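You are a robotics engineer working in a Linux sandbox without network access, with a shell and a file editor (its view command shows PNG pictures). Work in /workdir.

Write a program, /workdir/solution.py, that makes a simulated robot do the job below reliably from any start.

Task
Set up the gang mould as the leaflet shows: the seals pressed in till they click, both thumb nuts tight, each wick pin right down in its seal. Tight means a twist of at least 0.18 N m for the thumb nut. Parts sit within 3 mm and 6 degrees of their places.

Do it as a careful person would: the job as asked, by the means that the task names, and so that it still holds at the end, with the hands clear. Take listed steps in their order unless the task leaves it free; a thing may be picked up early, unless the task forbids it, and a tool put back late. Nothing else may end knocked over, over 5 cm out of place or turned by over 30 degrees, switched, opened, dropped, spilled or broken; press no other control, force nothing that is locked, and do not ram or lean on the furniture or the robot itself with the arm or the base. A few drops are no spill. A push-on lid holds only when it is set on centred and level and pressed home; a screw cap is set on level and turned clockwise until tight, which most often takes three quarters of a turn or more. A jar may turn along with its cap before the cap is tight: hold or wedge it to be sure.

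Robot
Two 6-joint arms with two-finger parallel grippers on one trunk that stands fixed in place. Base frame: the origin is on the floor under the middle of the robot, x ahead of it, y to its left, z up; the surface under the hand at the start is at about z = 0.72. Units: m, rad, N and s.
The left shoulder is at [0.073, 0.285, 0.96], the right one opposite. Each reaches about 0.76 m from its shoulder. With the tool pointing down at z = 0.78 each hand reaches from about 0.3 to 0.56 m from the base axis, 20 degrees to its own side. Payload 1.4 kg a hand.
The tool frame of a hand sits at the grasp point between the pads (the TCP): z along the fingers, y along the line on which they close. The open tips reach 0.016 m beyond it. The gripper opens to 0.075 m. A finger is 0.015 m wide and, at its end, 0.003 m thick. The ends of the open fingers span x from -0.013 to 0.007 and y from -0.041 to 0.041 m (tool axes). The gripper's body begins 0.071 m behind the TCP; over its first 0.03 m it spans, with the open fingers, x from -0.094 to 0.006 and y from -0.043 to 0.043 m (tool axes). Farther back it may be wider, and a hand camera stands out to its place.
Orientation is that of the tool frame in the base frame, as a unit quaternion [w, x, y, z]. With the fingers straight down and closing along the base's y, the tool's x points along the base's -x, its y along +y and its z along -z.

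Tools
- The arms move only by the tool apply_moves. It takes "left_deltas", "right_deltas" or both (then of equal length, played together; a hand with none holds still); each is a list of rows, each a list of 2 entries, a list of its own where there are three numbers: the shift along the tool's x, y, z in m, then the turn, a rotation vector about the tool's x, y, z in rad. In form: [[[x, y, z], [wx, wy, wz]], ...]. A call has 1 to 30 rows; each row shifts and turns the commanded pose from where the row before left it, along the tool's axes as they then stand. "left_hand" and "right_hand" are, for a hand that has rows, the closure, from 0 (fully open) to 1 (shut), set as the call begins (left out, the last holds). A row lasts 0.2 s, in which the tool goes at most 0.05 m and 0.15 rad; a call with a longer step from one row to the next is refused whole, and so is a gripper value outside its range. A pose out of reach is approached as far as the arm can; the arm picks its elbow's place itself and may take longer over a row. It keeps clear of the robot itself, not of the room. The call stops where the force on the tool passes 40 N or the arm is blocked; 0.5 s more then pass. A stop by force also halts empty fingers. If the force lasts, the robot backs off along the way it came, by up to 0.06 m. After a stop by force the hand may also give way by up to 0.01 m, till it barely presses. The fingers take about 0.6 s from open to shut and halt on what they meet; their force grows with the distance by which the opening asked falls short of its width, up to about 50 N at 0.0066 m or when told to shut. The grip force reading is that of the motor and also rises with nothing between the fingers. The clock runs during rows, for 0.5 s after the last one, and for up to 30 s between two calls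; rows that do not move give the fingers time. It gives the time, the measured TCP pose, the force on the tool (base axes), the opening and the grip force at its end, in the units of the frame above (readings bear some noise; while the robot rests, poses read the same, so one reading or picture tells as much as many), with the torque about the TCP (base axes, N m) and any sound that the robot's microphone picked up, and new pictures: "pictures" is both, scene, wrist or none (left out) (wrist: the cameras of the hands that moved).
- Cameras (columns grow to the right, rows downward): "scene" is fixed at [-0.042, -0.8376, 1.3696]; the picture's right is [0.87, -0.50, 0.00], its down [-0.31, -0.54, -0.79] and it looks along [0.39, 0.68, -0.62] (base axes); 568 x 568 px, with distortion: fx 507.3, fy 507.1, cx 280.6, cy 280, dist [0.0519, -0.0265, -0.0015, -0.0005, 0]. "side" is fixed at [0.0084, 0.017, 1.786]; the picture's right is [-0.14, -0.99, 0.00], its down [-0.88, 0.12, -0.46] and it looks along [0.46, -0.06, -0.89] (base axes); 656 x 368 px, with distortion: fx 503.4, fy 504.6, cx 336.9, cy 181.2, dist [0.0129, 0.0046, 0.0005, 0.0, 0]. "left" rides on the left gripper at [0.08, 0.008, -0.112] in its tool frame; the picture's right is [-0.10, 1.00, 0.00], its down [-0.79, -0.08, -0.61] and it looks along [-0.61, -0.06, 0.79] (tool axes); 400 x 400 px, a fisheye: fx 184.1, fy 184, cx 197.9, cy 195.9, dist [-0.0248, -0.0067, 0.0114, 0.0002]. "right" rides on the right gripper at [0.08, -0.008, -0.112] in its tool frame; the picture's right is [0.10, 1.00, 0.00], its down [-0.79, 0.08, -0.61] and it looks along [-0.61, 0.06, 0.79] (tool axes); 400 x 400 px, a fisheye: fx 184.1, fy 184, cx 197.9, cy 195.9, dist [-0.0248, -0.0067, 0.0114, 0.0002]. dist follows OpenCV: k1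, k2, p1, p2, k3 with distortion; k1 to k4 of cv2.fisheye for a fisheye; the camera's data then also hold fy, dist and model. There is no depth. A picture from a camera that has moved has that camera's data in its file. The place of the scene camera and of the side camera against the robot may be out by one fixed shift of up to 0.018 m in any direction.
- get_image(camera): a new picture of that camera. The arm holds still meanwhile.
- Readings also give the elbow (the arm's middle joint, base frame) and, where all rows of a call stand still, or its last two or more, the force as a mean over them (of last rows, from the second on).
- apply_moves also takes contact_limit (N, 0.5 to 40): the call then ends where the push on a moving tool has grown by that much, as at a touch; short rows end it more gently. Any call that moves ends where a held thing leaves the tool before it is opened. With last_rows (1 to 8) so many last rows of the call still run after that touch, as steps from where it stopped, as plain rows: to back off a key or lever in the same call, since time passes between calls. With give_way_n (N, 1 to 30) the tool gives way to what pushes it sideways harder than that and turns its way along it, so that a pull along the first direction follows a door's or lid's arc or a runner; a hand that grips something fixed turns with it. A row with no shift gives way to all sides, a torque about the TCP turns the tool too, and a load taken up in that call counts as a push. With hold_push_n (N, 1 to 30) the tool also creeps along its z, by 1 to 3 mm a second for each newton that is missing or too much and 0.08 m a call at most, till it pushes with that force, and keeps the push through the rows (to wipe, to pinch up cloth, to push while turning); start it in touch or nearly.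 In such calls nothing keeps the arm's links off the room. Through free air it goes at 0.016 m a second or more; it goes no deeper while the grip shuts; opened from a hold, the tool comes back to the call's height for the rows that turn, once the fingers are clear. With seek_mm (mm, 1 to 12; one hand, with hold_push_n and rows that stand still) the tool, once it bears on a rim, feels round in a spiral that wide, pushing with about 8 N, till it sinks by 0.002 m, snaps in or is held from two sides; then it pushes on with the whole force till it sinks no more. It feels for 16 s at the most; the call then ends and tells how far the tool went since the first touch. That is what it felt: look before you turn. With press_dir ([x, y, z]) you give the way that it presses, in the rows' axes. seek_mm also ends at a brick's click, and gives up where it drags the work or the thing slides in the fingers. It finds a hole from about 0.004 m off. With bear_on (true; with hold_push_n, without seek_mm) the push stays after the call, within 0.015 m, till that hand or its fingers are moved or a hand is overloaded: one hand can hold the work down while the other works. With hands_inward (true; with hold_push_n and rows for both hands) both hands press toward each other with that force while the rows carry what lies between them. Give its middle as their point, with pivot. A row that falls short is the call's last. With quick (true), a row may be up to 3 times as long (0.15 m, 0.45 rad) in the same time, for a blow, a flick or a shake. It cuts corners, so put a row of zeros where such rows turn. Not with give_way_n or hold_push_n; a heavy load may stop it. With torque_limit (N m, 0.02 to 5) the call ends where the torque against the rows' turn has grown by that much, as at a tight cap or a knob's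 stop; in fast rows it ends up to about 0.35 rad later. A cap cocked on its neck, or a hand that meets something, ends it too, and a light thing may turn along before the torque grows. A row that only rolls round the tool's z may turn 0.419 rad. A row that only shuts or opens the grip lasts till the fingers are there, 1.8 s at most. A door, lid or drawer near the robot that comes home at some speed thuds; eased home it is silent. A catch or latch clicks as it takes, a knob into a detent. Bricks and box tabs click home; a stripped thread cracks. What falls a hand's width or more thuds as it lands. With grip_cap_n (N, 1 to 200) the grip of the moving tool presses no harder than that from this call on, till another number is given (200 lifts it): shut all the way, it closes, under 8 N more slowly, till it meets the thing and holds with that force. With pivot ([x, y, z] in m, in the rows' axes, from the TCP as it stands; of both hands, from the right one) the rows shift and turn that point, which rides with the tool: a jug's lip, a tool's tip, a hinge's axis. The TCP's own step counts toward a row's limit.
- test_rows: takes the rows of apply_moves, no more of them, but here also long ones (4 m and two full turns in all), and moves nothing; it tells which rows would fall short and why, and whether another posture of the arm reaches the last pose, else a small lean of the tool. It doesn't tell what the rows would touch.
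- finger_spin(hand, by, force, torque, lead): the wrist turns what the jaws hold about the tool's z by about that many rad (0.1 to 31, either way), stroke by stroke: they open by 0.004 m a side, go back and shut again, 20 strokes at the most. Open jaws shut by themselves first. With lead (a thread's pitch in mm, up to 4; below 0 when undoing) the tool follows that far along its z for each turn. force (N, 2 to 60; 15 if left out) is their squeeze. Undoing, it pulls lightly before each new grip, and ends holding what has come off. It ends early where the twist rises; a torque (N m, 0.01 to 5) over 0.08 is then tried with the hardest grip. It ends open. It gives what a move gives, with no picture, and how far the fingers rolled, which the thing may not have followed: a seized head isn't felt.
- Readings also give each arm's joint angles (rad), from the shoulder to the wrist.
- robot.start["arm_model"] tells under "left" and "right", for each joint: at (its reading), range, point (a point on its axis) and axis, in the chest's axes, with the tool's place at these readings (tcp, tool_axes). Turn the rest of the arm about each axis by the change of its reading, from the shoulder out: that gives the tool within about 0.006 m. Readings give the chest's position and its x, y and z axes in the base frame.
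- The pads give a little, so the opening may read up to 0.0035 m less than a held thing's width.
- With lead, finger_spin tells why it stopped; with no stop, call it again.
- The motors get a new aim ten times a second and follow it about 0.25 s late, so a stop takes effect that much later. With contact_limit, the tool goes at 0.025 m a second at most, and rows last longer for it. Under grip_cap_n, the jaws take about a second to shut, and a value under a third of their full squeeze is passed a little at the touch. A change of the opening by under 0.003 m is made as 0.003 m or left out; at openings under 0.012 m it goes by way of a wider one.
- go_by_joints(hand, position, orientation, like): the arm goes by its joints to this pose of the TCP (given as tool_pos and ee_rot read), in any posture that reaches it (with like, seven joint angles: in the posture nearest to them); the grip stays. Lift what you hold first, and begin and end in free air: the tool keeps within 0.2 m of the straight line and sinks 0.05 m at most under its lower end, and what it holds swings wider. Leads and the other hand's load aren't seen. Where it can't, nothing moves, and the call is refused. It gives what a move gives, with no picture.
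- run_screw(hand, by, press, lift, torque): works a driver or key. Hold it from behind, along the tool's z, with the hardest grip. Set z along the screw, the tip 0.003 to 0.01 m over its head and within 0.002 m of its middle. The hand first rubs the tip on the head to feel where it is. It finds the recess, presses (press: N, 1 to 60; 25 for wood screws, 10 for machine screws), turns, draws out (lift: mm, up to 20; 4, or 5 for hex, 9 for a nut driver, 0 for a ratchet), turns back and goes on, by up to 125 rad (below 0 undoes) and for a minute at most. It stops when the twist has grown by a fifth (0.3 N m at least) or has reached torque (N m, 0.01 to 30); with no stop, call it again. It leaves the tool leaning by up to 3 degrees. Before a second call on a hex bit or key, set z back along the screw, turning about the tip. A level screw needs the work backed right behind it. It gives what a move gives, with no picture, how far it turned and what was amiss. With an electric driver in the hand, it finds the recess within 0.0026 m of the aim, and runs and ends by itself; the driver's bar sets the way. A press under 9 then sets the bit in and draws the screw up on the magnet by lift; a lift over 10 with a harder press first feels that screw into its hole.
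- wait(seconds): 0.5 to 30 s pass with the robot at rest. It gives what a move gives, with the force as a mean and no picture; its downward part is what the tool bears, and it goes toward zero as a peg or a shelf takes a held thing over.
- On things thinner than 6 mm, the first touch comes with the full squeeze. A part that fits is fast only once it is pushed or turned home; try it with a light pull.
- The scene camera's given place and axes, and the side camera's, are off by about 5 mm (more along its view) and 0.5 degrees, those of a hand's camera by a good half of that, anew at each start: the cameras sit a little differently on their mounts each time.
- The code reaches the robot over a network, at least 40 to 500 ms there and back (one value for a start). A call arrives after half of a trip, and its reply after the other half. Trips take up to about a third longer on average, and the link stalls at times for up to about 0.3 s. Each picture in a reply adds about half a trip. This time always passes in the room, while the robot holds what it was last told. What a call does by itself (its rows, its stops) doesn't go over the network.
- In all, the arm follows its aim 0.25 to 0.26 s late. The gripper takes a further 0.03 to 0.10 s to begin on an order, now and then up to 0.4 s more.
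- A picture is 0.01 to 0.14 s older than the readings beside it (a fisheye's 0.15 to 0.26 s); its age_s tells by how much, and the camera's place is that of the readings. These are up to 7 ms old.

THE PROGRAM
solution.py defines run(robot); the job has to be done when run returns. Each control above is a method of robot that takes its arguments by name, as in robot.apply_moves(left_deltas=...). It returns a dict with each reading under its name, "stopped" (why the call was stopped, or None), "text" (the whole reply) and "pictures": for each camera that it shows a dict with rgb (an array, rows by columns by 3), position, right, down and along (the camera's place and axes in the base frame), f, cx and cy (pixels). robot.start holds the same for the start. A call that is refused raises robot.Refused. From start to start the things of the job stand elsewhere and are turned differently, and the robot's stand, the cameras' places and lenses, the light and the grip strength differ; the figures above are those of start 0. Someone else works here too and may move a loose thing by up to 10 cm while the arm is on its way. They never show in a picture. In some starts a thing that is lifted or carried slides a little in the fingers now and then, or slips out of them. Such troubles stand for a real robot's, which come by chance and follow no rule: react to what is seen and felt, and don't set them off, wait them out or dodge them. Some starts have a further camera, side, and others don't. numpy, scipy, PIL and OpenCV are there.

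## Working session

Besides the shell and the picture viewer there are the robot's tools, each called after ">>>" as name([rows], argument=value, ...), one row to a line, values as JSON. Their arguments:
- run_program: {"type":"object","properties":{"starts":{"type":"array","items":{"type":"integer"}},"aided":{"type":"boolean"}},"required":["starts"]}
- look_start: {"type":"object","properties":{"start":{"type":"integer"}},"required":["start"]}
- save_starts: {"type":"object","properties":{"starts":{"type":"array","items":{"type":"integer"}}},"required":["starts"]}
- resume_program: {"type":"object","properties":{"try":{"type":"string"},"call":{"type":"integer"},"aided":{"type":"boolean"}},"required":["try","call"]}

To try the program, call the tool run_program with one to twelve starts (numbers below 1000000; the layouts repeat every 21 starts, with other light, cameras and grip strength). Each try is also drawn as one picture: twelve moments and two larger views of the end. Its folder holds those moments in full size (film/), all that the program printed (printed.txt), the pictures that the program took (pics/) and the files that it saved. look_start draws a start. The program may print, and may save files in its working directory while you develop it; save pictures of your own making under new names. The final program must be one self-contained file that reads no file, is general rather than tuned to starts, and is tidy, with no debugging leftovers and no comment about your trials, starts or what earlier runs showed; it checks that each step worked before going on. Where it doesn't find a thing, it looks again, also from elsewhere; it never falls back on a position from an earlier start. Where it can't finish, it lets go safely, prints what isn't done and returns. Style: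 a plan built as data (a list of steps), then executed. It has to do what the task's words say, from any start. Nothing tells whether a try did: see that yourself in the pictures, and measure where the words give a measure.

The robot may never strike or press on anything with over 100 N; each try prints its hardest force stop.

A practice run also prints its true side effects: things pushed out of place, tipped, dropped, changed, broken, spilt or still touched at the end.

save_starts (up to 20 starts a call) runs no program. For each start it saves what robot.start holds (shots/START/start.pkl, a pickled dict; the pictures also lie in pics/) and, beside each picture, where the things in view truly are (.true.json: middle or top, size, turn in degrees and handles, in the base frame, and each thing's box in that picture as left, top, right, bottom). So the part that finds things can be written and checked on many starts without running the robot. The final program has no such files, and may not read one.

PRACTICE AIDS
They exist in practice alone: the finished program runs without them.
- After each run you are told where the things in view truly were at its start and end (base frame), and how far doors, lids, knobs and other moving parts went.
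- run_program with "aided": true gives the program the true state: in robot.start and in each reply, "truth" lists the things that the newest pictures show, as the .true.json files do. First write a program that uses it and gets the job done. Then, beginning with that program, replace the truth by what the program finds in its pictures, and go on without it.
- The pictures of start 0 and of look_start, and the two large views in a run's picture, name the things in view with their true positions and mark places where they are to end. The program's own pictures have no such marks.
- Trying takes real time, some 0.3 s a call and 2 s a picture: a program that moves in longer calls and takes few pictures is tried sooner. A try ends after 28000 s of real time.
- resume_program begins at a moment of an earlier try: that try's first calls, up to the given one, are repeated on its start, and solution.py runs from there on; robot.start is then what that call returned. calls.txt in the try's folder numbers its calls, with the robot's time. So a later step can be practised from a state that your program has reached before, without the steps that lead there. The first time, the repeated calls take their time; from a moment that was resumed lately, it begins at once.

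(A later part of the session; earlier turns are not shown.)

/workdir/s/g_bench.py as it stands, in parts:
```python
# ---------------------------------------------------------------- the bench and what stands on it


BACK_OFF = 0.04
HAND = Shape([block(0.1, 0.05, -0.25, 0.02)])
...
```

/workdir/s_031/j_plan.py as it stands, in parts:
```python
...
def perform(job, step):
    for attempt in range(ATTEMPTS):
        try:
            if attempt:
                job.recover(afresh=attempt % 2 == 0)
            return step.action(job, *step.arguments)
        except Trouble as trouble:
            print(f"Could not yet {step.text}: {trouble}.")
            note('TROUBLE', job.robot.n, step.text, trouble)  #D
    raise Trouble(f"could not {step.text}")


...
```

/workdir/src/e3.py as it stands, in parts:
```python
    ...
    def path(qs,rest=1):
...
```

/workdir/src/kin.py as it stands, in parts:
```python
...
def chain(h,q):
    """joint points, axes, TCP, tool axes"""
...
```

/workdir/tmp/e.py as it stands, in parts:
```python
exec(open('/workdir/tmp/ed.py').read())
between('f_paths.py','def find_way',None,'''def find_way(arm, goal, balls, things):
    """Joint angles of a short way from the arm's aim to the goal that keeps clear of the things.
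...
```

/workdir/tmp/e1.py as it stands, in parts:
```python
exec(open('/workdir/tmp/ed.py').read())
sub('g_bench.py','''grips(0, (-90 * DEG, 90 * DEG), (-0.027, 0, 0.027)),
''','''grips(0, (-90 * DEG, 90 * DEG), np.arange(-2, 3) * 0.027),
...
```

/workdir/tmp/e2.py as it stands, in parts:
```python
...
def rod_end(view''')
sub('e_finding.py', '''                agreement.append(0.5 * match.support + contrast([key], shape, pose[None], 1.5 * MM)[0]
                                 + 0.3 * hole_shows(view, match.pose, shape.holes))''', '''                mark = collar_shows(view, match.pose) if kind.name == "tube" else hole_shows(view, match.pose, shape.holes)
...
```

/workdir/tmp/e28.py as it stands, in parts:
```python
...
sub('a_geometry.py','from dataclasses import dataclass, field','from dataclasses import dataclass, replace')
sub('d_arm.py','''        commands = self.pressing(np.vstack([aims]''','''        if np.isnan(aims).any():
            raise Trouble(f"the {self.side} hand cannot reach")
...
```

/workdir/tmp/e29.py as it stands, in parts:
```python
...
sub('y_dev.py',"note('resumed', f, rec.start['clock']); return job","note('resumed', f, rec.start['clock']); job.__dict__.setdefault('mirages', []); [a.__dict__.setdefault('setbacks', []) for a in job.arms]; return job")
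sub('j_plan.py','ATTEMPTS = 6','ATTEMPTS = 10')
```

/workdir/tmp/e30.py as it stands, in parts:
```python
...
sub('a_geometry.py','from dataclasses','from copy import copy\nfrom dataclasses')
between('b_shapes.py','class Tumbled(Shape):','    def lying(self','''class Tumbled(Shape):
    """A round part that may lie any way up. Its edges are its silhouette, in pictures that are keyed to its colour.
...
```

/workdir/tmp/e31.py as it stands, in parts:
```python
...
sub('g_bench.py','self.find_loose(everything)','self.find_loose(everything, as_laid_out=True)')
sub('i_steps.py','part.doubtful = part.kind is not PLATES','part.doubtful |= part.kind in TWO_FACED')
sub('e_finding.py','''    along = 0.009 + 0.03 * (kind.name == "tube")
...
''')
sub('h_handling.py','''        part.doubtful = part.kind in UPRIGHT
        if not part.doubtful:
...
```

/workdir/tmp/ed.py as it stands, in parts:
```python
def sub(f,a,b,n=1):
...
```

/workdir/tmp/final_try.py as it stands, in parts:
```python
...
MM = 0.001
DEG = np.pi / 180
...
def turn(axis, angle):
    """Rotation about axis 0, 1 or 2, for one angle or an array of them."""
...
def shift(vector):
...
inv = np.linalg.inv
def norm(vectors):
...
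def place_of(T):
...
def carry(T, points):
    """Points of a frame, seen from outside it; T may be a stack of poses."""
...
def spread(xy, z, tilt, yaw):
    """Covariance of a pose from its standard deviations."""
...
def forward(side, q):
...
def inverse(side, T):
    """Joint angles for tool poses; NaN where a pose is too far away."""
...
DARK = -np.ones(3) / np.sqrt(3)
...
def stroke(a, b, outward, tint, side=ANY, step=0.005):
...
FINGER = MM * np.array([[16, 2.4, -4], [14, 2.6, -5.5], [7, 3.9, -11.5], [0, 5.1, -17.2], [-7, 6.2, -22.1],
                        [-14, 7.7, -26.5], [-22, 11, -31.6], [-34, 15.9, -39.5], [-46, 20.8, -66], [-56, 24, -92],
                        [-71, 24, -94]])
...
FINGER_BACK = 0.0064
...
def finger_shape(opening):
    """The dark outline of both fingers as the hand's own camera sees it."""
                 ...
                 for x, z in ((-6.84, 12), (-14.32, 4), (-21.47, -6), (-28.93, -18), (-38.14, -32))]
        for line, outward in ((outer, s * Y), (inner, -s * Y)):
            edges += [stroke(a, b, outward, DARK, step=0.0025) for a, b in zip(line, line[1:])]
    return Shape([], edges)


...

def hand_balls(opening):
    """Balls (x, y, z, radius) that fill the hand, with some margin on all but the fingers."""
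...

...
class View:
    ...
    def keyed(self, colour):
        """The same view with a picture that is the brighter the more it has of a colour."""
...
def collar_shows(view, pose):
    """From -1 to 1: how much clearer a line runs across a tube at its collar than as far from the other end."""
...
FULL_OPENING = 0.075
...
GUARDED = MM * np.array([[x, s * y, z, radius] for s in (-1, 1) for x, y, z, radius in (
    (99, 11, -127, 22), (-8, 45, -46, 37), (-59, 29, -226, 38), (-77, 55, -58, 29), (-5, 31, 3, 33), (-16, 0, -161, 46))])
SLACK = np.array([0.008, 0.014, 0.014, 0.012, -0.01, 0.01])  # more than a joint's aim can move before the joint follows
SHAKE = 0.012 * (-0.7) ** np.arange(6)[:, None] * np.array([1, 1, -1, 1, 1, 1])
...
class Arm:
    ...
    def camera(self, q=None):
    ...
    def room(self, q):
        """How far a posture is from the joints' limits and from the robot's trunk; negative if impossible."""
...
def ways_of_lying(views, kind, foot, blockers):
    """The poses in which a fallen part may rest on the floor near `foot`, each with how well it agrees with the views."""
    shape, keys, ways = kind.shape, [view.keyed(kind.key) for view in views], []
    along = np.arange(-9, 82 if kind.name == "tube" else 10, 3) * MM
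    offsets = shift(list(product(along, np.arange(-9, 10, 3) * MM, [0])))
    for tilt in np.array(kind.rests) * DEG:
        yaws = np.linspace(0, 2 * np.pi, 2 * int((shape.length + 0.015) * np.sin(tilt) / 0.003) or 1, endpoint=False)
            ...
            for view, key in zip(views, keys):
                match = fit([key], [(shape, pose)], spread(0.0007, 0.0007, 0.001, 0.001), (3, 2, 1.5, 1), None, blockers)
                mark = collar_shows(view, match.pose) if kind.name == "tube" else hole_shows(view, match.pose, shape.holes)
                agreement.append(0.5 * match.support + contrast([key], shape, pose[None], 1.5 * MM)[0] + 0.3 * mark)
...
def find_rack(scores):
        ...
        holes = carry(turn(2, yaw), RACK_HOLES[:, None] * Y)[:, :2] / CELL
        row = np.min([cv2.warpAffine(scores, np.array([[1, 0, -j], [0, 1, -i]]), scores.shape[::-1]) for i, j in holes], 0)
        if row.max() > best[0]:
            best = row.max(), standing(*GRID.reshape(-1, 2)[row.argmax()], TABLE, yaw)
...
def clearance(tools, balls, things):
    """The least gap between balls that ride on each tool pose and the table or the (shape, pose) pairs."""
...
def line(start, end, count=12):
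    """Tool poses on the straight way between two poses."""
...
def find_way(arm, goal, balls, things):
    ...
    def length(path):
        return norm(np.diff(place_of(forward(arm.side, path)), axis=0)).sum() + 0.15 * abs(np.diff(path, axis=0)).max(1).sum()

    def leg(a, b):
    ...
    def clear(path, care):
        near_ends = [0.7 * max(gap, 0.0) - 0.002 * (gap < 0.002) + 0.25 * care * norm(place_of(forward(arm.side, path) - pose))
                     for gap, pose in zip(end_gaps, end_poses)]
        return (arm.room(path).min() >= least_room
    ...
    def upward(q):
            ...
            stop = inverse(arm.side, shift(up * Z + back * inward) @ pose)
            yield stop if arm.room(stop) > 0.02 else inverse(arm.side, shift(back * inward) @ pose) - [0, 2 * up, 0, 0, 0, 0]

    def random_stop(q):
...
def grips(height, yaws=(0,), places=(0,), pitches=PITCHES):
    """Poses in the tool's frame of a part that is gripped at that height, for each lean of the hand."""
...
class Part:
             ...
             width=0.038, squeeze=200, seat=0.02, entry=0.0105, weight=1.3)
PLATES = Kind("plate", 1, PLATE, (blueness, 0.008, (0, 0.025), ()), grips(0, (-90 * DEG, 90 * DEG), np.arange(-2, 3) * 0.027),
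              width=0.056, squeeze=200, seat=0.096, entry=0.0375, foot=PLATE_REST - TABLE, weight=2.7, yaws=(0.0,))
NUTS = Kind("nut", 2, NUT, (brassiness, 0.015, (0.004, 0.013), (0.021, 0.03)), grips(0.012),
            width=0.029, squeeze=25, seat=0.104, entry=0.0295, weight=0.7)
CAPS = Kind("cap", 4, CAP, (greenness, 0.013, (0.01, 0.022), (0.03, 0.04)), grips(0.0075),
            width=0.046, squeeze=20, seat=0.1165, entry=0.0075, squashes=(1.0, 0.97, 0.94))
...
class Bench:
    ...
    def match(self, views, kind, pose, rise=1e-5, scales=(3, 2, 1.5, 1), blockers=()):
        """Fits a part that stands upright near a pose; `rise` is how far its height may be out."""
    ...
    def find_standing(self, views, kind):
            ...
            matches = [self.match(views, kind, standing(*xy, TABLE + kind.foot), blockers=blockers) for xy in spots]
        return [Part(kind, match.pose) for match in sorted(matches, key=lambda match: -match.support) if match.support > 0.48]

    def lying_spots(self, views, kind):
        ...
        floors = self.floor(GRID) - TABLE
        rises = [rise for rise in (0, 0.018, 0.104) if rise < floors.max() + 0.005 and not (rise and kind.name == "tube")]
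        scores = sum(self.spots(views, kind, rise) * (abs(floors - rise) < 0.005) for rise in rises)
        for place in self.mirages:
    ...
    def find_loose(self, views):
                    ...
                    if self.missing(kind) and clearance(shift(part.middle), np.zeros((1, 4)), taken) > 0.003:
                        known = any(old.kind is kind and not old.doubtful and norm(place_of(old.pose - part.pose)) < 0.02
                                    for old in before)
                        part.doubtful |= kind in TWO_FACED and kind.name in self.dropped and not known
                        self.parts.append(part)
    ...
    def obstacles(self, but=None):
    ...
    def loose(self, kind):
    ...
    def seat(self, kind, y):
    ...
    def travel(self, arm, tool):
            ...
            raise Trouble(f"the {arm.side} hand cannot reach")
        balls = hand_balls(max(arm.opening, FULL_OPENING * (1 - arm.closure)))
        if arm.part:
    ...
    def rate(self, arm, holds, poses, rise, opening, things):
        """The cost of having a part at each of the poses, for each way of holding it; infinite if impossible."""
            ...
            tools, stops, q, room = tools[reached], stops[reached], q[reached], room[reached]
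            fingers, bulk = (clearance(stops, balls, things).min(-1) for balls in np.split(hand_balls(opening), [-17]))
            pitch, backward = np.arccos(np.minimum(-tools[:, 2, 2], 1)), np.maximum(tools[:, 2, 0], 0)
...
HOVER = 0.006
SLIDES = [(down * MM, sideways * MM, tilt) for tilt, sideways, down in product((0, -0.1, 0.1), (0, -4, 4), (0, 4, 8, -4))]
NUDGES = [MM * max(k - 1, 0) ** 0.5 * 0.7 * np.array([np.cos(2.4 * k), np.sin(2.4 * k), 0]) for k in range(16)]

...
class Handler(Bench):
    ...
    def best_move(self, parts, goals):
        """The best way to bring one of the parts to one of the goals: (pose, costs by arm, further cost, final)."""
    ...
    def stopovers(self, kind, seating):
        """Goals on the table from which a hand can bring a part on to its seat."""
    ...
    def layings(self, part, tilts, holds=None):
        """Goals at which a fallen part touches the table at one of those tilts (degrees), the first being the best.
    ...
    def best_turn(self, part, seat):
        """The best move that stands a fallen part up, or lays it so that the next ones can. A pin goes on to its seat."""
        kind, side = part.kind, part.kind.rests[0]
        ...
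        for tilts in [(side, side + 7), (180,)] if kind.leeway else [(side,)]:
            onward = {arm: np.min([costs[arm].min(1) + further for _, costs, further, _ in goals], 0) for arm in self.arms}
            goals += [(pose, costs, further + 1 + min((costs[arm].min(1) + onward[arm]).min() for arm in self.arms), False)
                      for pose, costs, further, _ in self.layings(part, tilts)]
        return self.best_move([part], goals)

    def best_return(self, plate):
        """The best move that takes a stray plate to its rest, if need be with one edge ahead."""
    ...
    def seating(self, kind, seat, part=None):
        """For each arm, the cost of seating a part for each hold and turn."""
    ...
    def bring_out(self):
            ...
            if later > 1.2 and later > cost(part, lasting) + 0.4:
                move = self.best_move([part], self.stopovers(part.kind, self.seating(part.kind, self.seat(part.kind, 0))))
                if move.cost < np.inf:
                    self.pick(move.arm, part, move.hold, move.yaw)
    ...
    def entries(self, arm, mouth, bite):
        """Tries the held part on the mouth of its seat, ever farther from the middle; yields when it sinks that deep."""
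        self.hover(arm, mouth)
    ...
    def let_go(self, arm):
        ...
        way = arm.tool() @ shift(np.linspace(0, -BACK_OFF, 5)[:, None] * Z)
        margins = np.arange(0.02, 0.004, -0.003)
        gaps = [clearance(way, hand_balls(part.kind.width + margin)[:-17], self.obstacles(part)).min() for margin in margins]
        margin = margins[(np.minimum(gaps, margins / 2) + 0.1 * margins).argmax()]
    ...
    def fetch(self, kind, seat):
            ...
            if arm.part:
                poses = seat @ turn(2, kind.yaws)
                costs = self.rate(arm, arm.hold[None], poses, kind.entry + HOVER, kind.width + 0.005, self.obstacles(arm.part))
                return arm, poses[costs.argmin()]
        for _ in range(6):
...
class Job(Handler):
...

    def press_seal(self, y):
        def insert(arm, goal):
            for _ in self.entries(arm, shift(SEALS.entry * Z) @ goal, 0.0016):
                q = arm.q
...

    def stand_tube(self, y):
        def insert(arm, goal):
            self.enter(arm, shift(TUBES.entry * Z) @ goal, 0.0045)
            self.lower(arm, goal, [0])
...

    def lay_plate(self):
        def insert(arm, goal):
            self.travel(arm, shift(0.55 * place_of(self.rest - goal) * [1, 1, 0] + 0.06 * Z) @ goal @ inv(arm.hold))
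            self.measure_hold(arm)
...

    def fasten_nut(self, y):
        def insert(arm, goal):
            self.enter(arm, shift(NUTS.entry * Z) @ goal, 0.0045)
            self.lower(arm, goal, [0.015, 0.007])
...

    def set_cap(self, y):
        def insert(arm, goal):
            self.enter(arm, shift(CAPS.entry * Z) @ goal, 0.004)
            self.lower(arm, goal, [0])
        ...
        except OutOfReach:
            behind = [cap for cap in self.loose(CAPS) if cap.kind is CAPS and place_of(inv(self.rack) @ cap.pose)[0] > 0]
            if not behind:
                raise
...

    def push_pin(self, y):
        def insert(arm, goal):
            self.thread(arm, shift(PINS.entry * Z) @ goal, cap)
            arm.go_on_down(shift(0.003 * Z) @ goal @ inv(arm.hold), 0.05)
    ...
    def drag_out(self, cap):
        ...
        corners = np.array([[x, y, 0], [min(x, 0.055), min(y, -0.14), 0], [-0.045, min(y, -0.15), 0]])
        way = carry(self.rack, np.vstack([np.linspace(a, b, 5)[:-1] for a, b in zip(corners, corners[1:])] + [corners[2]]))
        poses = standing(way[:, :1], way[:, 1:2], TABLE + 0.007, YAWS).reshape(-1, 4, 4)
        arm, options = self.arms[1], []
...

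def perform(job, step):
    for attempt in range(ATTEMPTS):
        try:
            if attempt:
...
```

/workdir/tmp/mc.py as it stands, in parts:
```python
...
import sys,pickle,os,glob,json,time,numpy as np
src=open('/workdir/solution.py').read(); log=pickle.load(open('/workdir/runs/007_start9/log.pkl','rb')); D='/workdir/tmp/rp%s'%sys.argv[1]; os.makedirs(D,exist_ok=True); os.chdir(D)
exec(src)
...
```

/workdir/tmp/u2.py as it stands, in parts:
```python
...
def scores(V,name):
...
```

```bash
cd /workdir && cp -r s s_032pre && cat tmp/ed.py && cat > tmp/tidy1.py <<'E'
import sys; sys.path.insert(0,'/workdir/tmp')
from ed import *
# shapes
sub('b_shapes.py','''        for line, outward in ((outer, s * Y), (inner, -s * Y)):
            edges += [stroke(a, b, outward, DARK, step=0.0025) for a, b in zip(line, line[1:])]''','''        for chain, outward in ((outer, s * Y), (inner, -s * Y)):
            edges += [stroke(a, b, outward, DARK, step=0.0025) for a, b in zip(chain, chain[1:])]''',1)
s=open('/workdir/s/b_shapes.py').read()
i=s.index('def hand_balls')
s=s[:i]+'''def finger_balls(opening):
    """Balls (x, y, z, radius) that fill the fingers."""
    return np.array([[x, s * (opening / 2 + thick / 2), z - 0.001, thick / 2]
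                     for s in (-1, 1) for z, thick, front in FINGER[1:-1]
                     for x in np.linspace(front + thick / 2, FINGER_BACK - thick / 2, 4)])


# Balls that fill the rest of the hand, with some margin: its body, the wrist and the camera.
BODY_BALLS = np.array([[x, y, -0.086, 0.022] for x in (-0.079, -0.044, -0.008) for y in (-0.033, 0, 0.033)]
                      + [[-0.044, 0, z, 0.038] for z in (-0.125, -0.165, -0.205, -0.24)] + [[-0.09, 0, -0.175, 0.04]]
                      + [[0.015, 0, -0.12, 0.02], [0.05, 0, -0.125, 0.02], [0.088, 0, -0.118, 0.027]])


'''
open('/workdir/s/b_shapes.py','w').write(s)
sub('g_bench.py','''balls = hand_balls(max(arm.opening, FULL_OPENING * (1 - arm.closure)))''','''balls = np.vstack([finger_balls(max(arm.opening, FULL_OPENING * (1 - arm.closure))), BODY_BALLS])''',1)
sub('g_bench.py','''for balls in np.split(hand_balls(opening), [-17]))''','''for balls in (finger_balls(opening), BODY_BALLS))''',1)
sub('h_handling.py','''        margins = np.arange(0.02, 0.004, -0.003)
        gaps = [clearance(way, hand_balls(part.kind.width + margin)[:-17], self.obstacles(part)).min() for margin in margins]''','''        margins, things = np.arange(0.02, 0.004, -0.003), self.obstacles(part)
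        gaps = [clearance(way, finger_balls(part.kind.width + margin), things).min() for margin in margins]''',1)
# arm
sub('d_arm.py','''    (99, 11, -127, 22), (-8, 45, -46, 37), (-59, 29, -226, 38), (-77, 55, -58, 29), (-5, 31, 3, 33), (-16, 0, -161, 46))])''','''    (99, 11, -127, 22), (-8, 45, -46, 37), (-59, 29, -226, 38),
    (-77, 55, -58, 29), (-5, 31, 3, 33), (-16, 0, -161, 46))])''',1)
# finding
sub('e_finding.py','''"""The poses in which a fallen part may rest on the floor near `foot`, each with how well it agrees with the views."""''','''"""The poses in which a fallen part may rest near `foot`, each with how well it agrees with the views."""''',1)
sub('e_finding.py','''    shape, keys, ways = kind.shape, [view.keyed(kind.key) for view in views], []
    along = np.arange(-9, 82 if kind.name == "tube" else 10, 3) * MM
''','''    shape, keys, ways = kind.shape, [view.keyed(kind.key) for view in views], []
    tube, slack = kind.name == "tube", spread(0.0007, 0.0007, 0.001, 0.001)
    along = np.arange(-9, 82 if tube else 10, 3) * MM
''',1)
sub('e_finding.py','''spread(0.0007, 0.0007, 0.001, 0.001), (3, 2, 1.5, 1), None, blockers)
                mark = collar_shows(view, match.pose) if kind.name == "tube" else''','''slack, (3, 2, 1.5, 1), None, blockers)
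                mark = collar_shows(view, match.pose) if tube else''',1)
sub('e_finding.py','''        row = np.min([cv2.warpAffine(scores, np.array([[1, 0, -j], [0, 1, -i]]), scores.shape[::-1]) for i, j in holes], 0)
''','''        shifts = [np.array([[1, 0, -j], [0, 1, -i]]) for i, j in holes]
        row = np.min([cv2.warpAffine(scores, matrix, scores.shape[::-1]) for matrix in shifts], 0)
''',1)
# paths
sub('f_paths.py','''        return norm(np.diff(place_of(forward(arm.side, path)), axis=0)).sum() + 0.15 * abs(np.diff(path, axis=0)).max(1).sum()
''','''        travel = norm(np.diff(place_of(forward(arm.side, path)), axis=0)).sum()
        return travel + 0.15 * abs(np.diff(path, axis=0)).max(1).sum()
''',1)
sub('f_paths.py','''        near_ends = [0.7 * max(gap, 0.0) - 0.002 * (gap < 0.002) + 0.25 * care * norm(place_of(forward(arm.side, path) - pose))
''','''        poses = forward(arm.side, path)
        near_ends = [0.7 * max(gap, 0.0) - 0.002 * (gap < 0.002) + 0.25 * care * norm(place_of(poses - pose))
''',1)
sub('f_paths.py','''            yield stop if arm.room(stop) > 0.02 else inverse(arm.side, shift(back * inward) @ pose) - [0, 2 * up, 0, 0, 0, 0]
''','''            if not arm.room(stop) > 0.02:
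                stop = inverse(arm.side, shift(back * inward) @ pose) - [0, 2 * up, 0, 0, 0, 0]
            yield stop
''',1)
# bench
sub('g_bench.py','''(0, 0.025), ()), grips(0, (-90 * DEG, 90 * DEG), np.arange(-2, 3) * 0.027),
''','''(0, 0.025), ()),
              grips(0, (-90 * DEG, 90 * DEG), np.arange(-2, 3) * 0.027),
''',1)
sub('g_bench.py','''        return [Part(kind, match.pose) for match in sorted(matches, key=lambda match: -match.support) if match.support > 0.48]
''','''        matches.sort(key=lambda match: -match.support)
        return [Part(kind, match.pose) for match in matches if match.support > 0.48]
''',1)
sub('g_bench.py','''        rises = [rise for rise in (0, 0.018, 0.104) if rise < floors.max() + 0.005 and not (rise and kind.name == "tube")]
''','''        rises = [0] if kind.name == "tube" else [rise for rise in (0, 0.018, 0.104) if rise < floors.max() + 0.005]
''',1)
sub('g_bench.py','''                        known = any(old.kind is kind and not old.doubtful and norm(place_of(old.pose - part.pose)) < 0.02
                                    for old in before)
''','''                        known = any(norm(place_of(old.pose - part.pose)) < 0.02
                                    for old in before if old.kind is kind and not old.doubtful)
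''',1)
# handling
sub('h_handling.py','''SLIDES = [(down * MM, sideways * MM, tilt) for tilt, sideways, down in product((0, -0.1, 0.1), (0, -4, 4), (0, 4, 8, -4))]
''','''SLIDES = [(down * MM, sideways * MM, tilt)  # ways in which a part may have moved between the fingers
          for tilt, sideways, down in product((0, -0.1, 0.1), (0, -4, 4), (0, 4, 8, -4))]
''',1)
sub('h_handling.py','''"""The best move that stands a fallen part up, or lays it so that the next ones can. A pin goes on to its seat."""''','''"""The best move that stands a fallen part up, or lays it so that the next can. A pin goes on to its seat."""''',1)
sub('h_handling.py','''            onward = {arm: np.min([costs[arm].min(1) + further for _, costs, further, _ in goals], 0) for arm in self.arms}
            goals += [(pose, costs, further + 1 + min((costs[arm].min(1) + onward[arm]).min() for arm in self.arms), False)
                      for pose, costs, further, _ in self.layings(part, tilts)]
''','''            onward = {arm: np.min([costs[arm].min(1) + further for _, costs, further, _ in goals], 0)
                      for arm in self.arms}
            for pose, costs, further, _ in self.layings(part, tilts):
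                later = min((costs[arm].min(1) + onward[arm]).min() for arm in self.arms)
                goals.append((pose, costs, further + 1 + later, False))
''',1)
sub('h_handling.py','''                move = self.best_move([part], self.stopovers(part.kind, self.seating(part.kind, self.seat(part.kind, 0))))
''','''                seating = self.seating(part.kind, self.seat(part.kind, 0))
                move = self.best_move([part], self.stopovers(part.kind, seating))
''',1)
sub('h_handling.py','''"""Tries the held part on the mouth of its seat, ever farther from the middle; yields when it sinks that deep."""''','''"""Tries the held part on its seat's mouth, ever farther from the middle; yields when it sinks that deep."""''',1)
sub('h_handling.py','''                poses = seat @ turn(2, kind.yaws)
                costs = self.rate(arm, arm.hold[None], poses, kind.entry + HOVER, kind.width + 0.005, self.obstacles(arm.part))
''','''                poses, things = seat @ turn(2, kind.yaws), self.obstacles(arm.part)
                costs = self.rate(arm, arm.hold[None], poses, kind.entry + HOVER, kind.width + 0.005, things)
''',1)
# steps
sub('i_steps.py','''            behind = [cap for cap in self.loose(CAPS) if cap.kind is CAPS and place_of(inv(self.rack) @ cap.pose)[0] > 0]
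''','''            behind = [cap for cap in self.loose(CAPS) if cap.kind is CAPS and (inv(self.rack) @ cap.pose)[0, 3] > 0]
''',1)
sub('i_steps.py','''        way = carry(self.rack, np.vstack([np.linspace(a, b, 5)[:-1] for a, b in zip(corners, corners[1:])] + [corners[2]]))
''','''        legs = [np.linspace(a, b, 5)[:-1] for a, b in zip(corners, corners[1:])]
        way = carry(self.rack, np.vstack([*legs, corners[-1]]))
''',1)
sub('i_steps.py','''    def press_seal(self, y):
''','''    def press_seal(self, y):
        """Presses a seal into its pocket, harder and harder till it clicks."""
''',1)
sub('i_steps.py','''    def stand_tube(self, y):
''','''    def stand_tube(self, y):
        """Stands a tube on its seal, with the collar up."""
''',1)
sub('i_steps.py','''    def lay_plate(self):
''','''    def lay_plate(self):
        """Checks that all tubes stand, and lowers the plate over them and over the studs."""
''',1)
sub('i_steps.py','''    def fasten_nut(self, y):
''','''    def fasten_nut(self, y):
        """Drops a nut onto its stud, screws it tight and looks whether it bears on the plate."""
''',1)
sub('i_steps.py','''    def set_cap(self, y):
''','''    def set_cap(self, y):
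        """Sets a cap on its tube, and returns it."""
''',1)
sub('i_steps.py','''    def push_pin(self, y):
''','''    def push_pin(self, y):
        """Threads a pin through its cap and presses it right down into the seal."""
''',1)
sub('j_plan.py','''def perform(job, step):
''','''def perform(job, step):
    """Does a step; after a trouble it recovers and tries again."""
''',1)
E
python tmp/tidy1.py; tail -c 300 s/b_shapes.py; head -3 s/c_vision.py; grep -n hand_balls s/*.py x/*.py tmp/dry.py tmp/mc.py; ./build.sh final; cp solution.py tmp/final_try.py; ./build.sh; python tmp/lint.py tmp/final_try.py; cat tmp/dryA.txt tmp/dryB.txt | grep -c FAIL; wc -l tmp/dry?.txt
```

```text
def sub(f,a,b,n=1):
    f='/workdir/s/'+f; s=open(f).read(); assert s.count(a)>=1,(f,a); open(f,'w').write(s.replace(a,b) if n==0 else s.replace(a,b,n))
def between(f,a,b,new):
    "replaces from the start of a up to (not including) b; b=None: to the end"
    f='/workdir/s/'+f; s=open(f).read(); i=s.index(a); j=len(s) if b is None else s.index(b,i+1); open(f,'w').write(s[:i]+new+s[j:])
0.086, 0.022] for x in (-0.079, -0.044, -0.008) for y in (-0.033, 0, 0.033)]
                      + [[-0.044, 0, z, 0.038] for z in (-0.125, -0.165, -0.205, -0.24)] + [[-0.09, 0, -0.175, 0.04]]
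                      + [[0.015, 0, -0.12, 0.02], [0.05, 0, -0.125, 0.02], [0.088, 0, -0.118, 0.027]])


# ---------------------------------------------------------------- pictures


2196 solution.py
2281 solution.py
nodoc __init__ 9
nodoc __init__ 12
unused local redness b
unused local blueness g
unused local brassiness r
nodoc run 12
0
  10 tmp/dryA.txt
  10 tmp/dryB.txt
  20 total
```

```bash
cd /workdir && grep -n -B3 -A3 '^# -----' tmp/final_try.py | cut -c1-90; cat tmp/dryA.txt tmp/dryB.txt | tail -n 30 | cut -c1-8
```

```text
14-from scipy.ndimage import gaussian_filter1d
15-from scipy.spatial.transform import Rotation
16-
17:# ---------------------------------------------------------------- geometry
18-
19-X, Y, Z = np.eye(3)
20-MM = 0.001
--
96-    return np.diag(np.square([xy, xy, z, tilt, tilt, yaw]))
97-
98-
99:# ---------------------------------------------------------------- the arm's kinematics
100-
101-SHOULDER = {"left": np.array([0.06, 0.3, 0.96]), "right": np.array([0.06, -0.3, 0.96])
102-UPPER_ARM, FOREARM, FOREARM_BEND = 0.264, np.hypot(0.245, 0.06), np.arctan2(0.06, 0.24
--
159-    return np.swapaxes(np.concatenate([np.cross(axes, point[..., None, :] - pivots), a
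160-
161-
162:# ---------------------------------------------------------------- shapes of the parts
163-
164-PLAIN = np.zeros(3)  # an edge with any change of colour; the others name the colour t
165-BLUISH = np.array([-1, 0, 1]) / np.sqrt(2)
--
368-                      + [[0.015, 0, -0.12, 0.02], [0.05, 0, -0.125, 0.02], [0.088, 0, 
369-
370-
371:# ---------------------------------------------------------------- pictures
372-
373-
374-class View:
--
581-    return abs(seen - PIN_POINT)
582-
583-
584:# ---------------------------------------------------------------- one arm
585-
586-STILL = [[0, 0, 0], [0, 0, 0]]
587-FULL_OPENING = 0.075
--
813-        return View(picture, self.side, self.q, self.opening)
814-
815-
816:# ---------------------------------------------------------------- finding things
817-
818-CELL = 2 * MM
819-GRID = np.stack(np.meshgrid(np.arange(0.15, 0.85, CELL), np.arange(-0.68, 0.62, CELL),
--
1018-    return best[1]
1019-
1020-
1021:# ---------------------------------------------------------------- keeping clear of t
1022-
1023-
1024-def load_balls(shape, in_hand):
--
1112-    raise Trouble(f"there is no free way for the {arm.side} hand")
1113-
1114-
1115:# ---------------------------------------------------------------- the bench and what
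1116-
1117-
1118-BACK_OFF = 0.04
--
1436-        return costs + (off_centre[:, None] / 0.041) ** 4
1437-
1438-
1439:# ---------------------------------------------------------------- taking and placing
1440-
1441-HOVER = 0.006
1442-SLIDES = [(down * MM, sideways * MM, tilt)  # ways in which a part may have moved bet
--
1829-        raise Trouble(f"no hand can bring a {kind.name} to its place")
1830-
1831-
1832:# ---------------------------------------------------------------- the steps of the j
1833-
1834-NUT_GAP = NUTS.width + 0.012
1835-TIGHT = 0.25  # twist beyond the wrist's own friction
--
2143-            self.look_again()
2144-
2145-
2146:# ---------------------------------------------------------------- the plan
2147-
2148-@dataclass
2149-class Step:
0 833 28
1 850 31
2 850 28
3 837 28
4 881 32
5 827 30
6 874 33
7 888 34
8 830 30
9 886 32
10 840 2
11 847 2
12 846 2
13 835 2
14 885 3
15 828 2
16 832 3
17 883 3
18 884 3
19 882 3
20 835 2
```

```bash
cd /workdir && python - <<'E'
import sys; sys.path.insert(0,'/workdir/tmp')
from ed import *
sub('g_bench.py','''what stands on it


BACK_OFF''','''what stands on it

BACK_OFF''',1)
sub('j_plan.py','''the plan

@dataclass''','''the plan


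@dataclass''',1)
sub('j_plan.py','''  #D
    except Trouble as trouble:
        print(f"Stopping''','''  #D
        print("The mould is set up.")
    except Trouble as trouble:
        print(f"Stopping''',1)
E
./build.sh; cat s/j_plan.py | tail -22; (python tmp/dry.py 10 7 | cut -c1-400) & (python tmp/dry.py 2 12 | cut -c1-400); wait; cat tmp/dryA.txt tmp/dryB.txt | grep '^10 '
```

```text
2282 solution.py
            print(f"Could not yet {step.text}: {trouble}.")
            note('TROUBLE', job.robot.n, step.text, trouble)  #D
    raise Trouble(f"could not {step.text}")


def run(robot):
    job, todo = Job(robot), list(PLAN)
    old = resumed(robot)  #D
    if old: job, todo = old, PLAN[old.__dict__.get('done', 2 + sum(p.seated for p in old.parts)):]; job.__class__ = Job  #D
    try:
        while todo:
            perform(job, todo[0])
            todo.pop(0)
            job.done = len(PLAN) - len(todo); checkpoint(job, PLAN[job.done - 1].action.__name__)  #D
        print("The mould is set up.")
    except Trouble as trouble:
        print(f"Stopping: {trouble}. Not done: {'; '.join(step.text for step in todo)}.")
        with suppress(Trouble):
            job.recover(afresh=True)
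    for arm in job.arms:
        with suppress(Trouble):
            job.park(arm)
2 850 28 sL1.4/35 sR0.7/25 sL0.5/20 sL0.4/0 tL1.2/35 tL0.9/30 tL0.7/20 tL0.9/30 pL2.0/30 nR0.4/15 nR0.9/0> nL0.4/15 cL0.6/20 cL1.1/30 cR0.9/25 cR0.7/20 pR2.5/50 pR2.0/45 pR1.6/40 pR1.3/35
12 846 27 sR0.6/0 sR0.7/20 sL0.6/20 sL0.5/0 tR1.4/35 tL1.1/30 tL0.7/25 tL0.7/25 pR0.3/5 nR0.1/5 nR1.0/30 cR0.6/20 cR0.5/10 cR0.5/5 cR2.3/45 ('way', 1) pR1.2/30 pR0.9/25 pR0.7/25 pR0.7/25
10 840 26 sR1.6/15 sR1.7/40 sL1.6/35 sL2.1/40 tR0.6/20 tL1.4/10> tR0.8/25 tL1.7/40 tL1.4/35 pR5.5/50 nR0.6/20 nL1.2/30 cR1.4/35 cR1.2/30 cR1.1/30 cR0.9/25 pR2.3/45 pR2.0/45 pR1.8/40 pR2.0/40
7 888 33 sR0.6/0 sR0.6/20 sL1.0/30 sL1.7/0 tR0.5/20 tR1.3/35 tL1.1/30 tL2.9/55 pR0.3/5 nR0.1/5 nR1.1/30 cR0.4/15 cR0.3/10 cR0.3/5 ('drag', [2.54, 45.0, -10.0, -10.0], [560.0, -412.0, 724.0], [[133.0, 10.0, 0.0], [55.0, -140.0, 0.0], [-45.0, -150.0, 0.0]]) cR0.6/20 pR0.9/25 pR0.7/25 pR0.7/25 pR0.8/25
10 840 26 sR1.6/15 sR1.7/40 sL1.6/35 sL2.1/40 tR0.6/20 tL1.4/10> tR0.8/25 tL1.7/40 tL1.4/35 pR5.5/50 nR0.6/20 nL1.2/30 cR1.4/35 cR1.2/30 cR1.1/30 cR0.9/25 pR2.3/45 pR2.0/45 pR1.8/40 pR2.0/40
```

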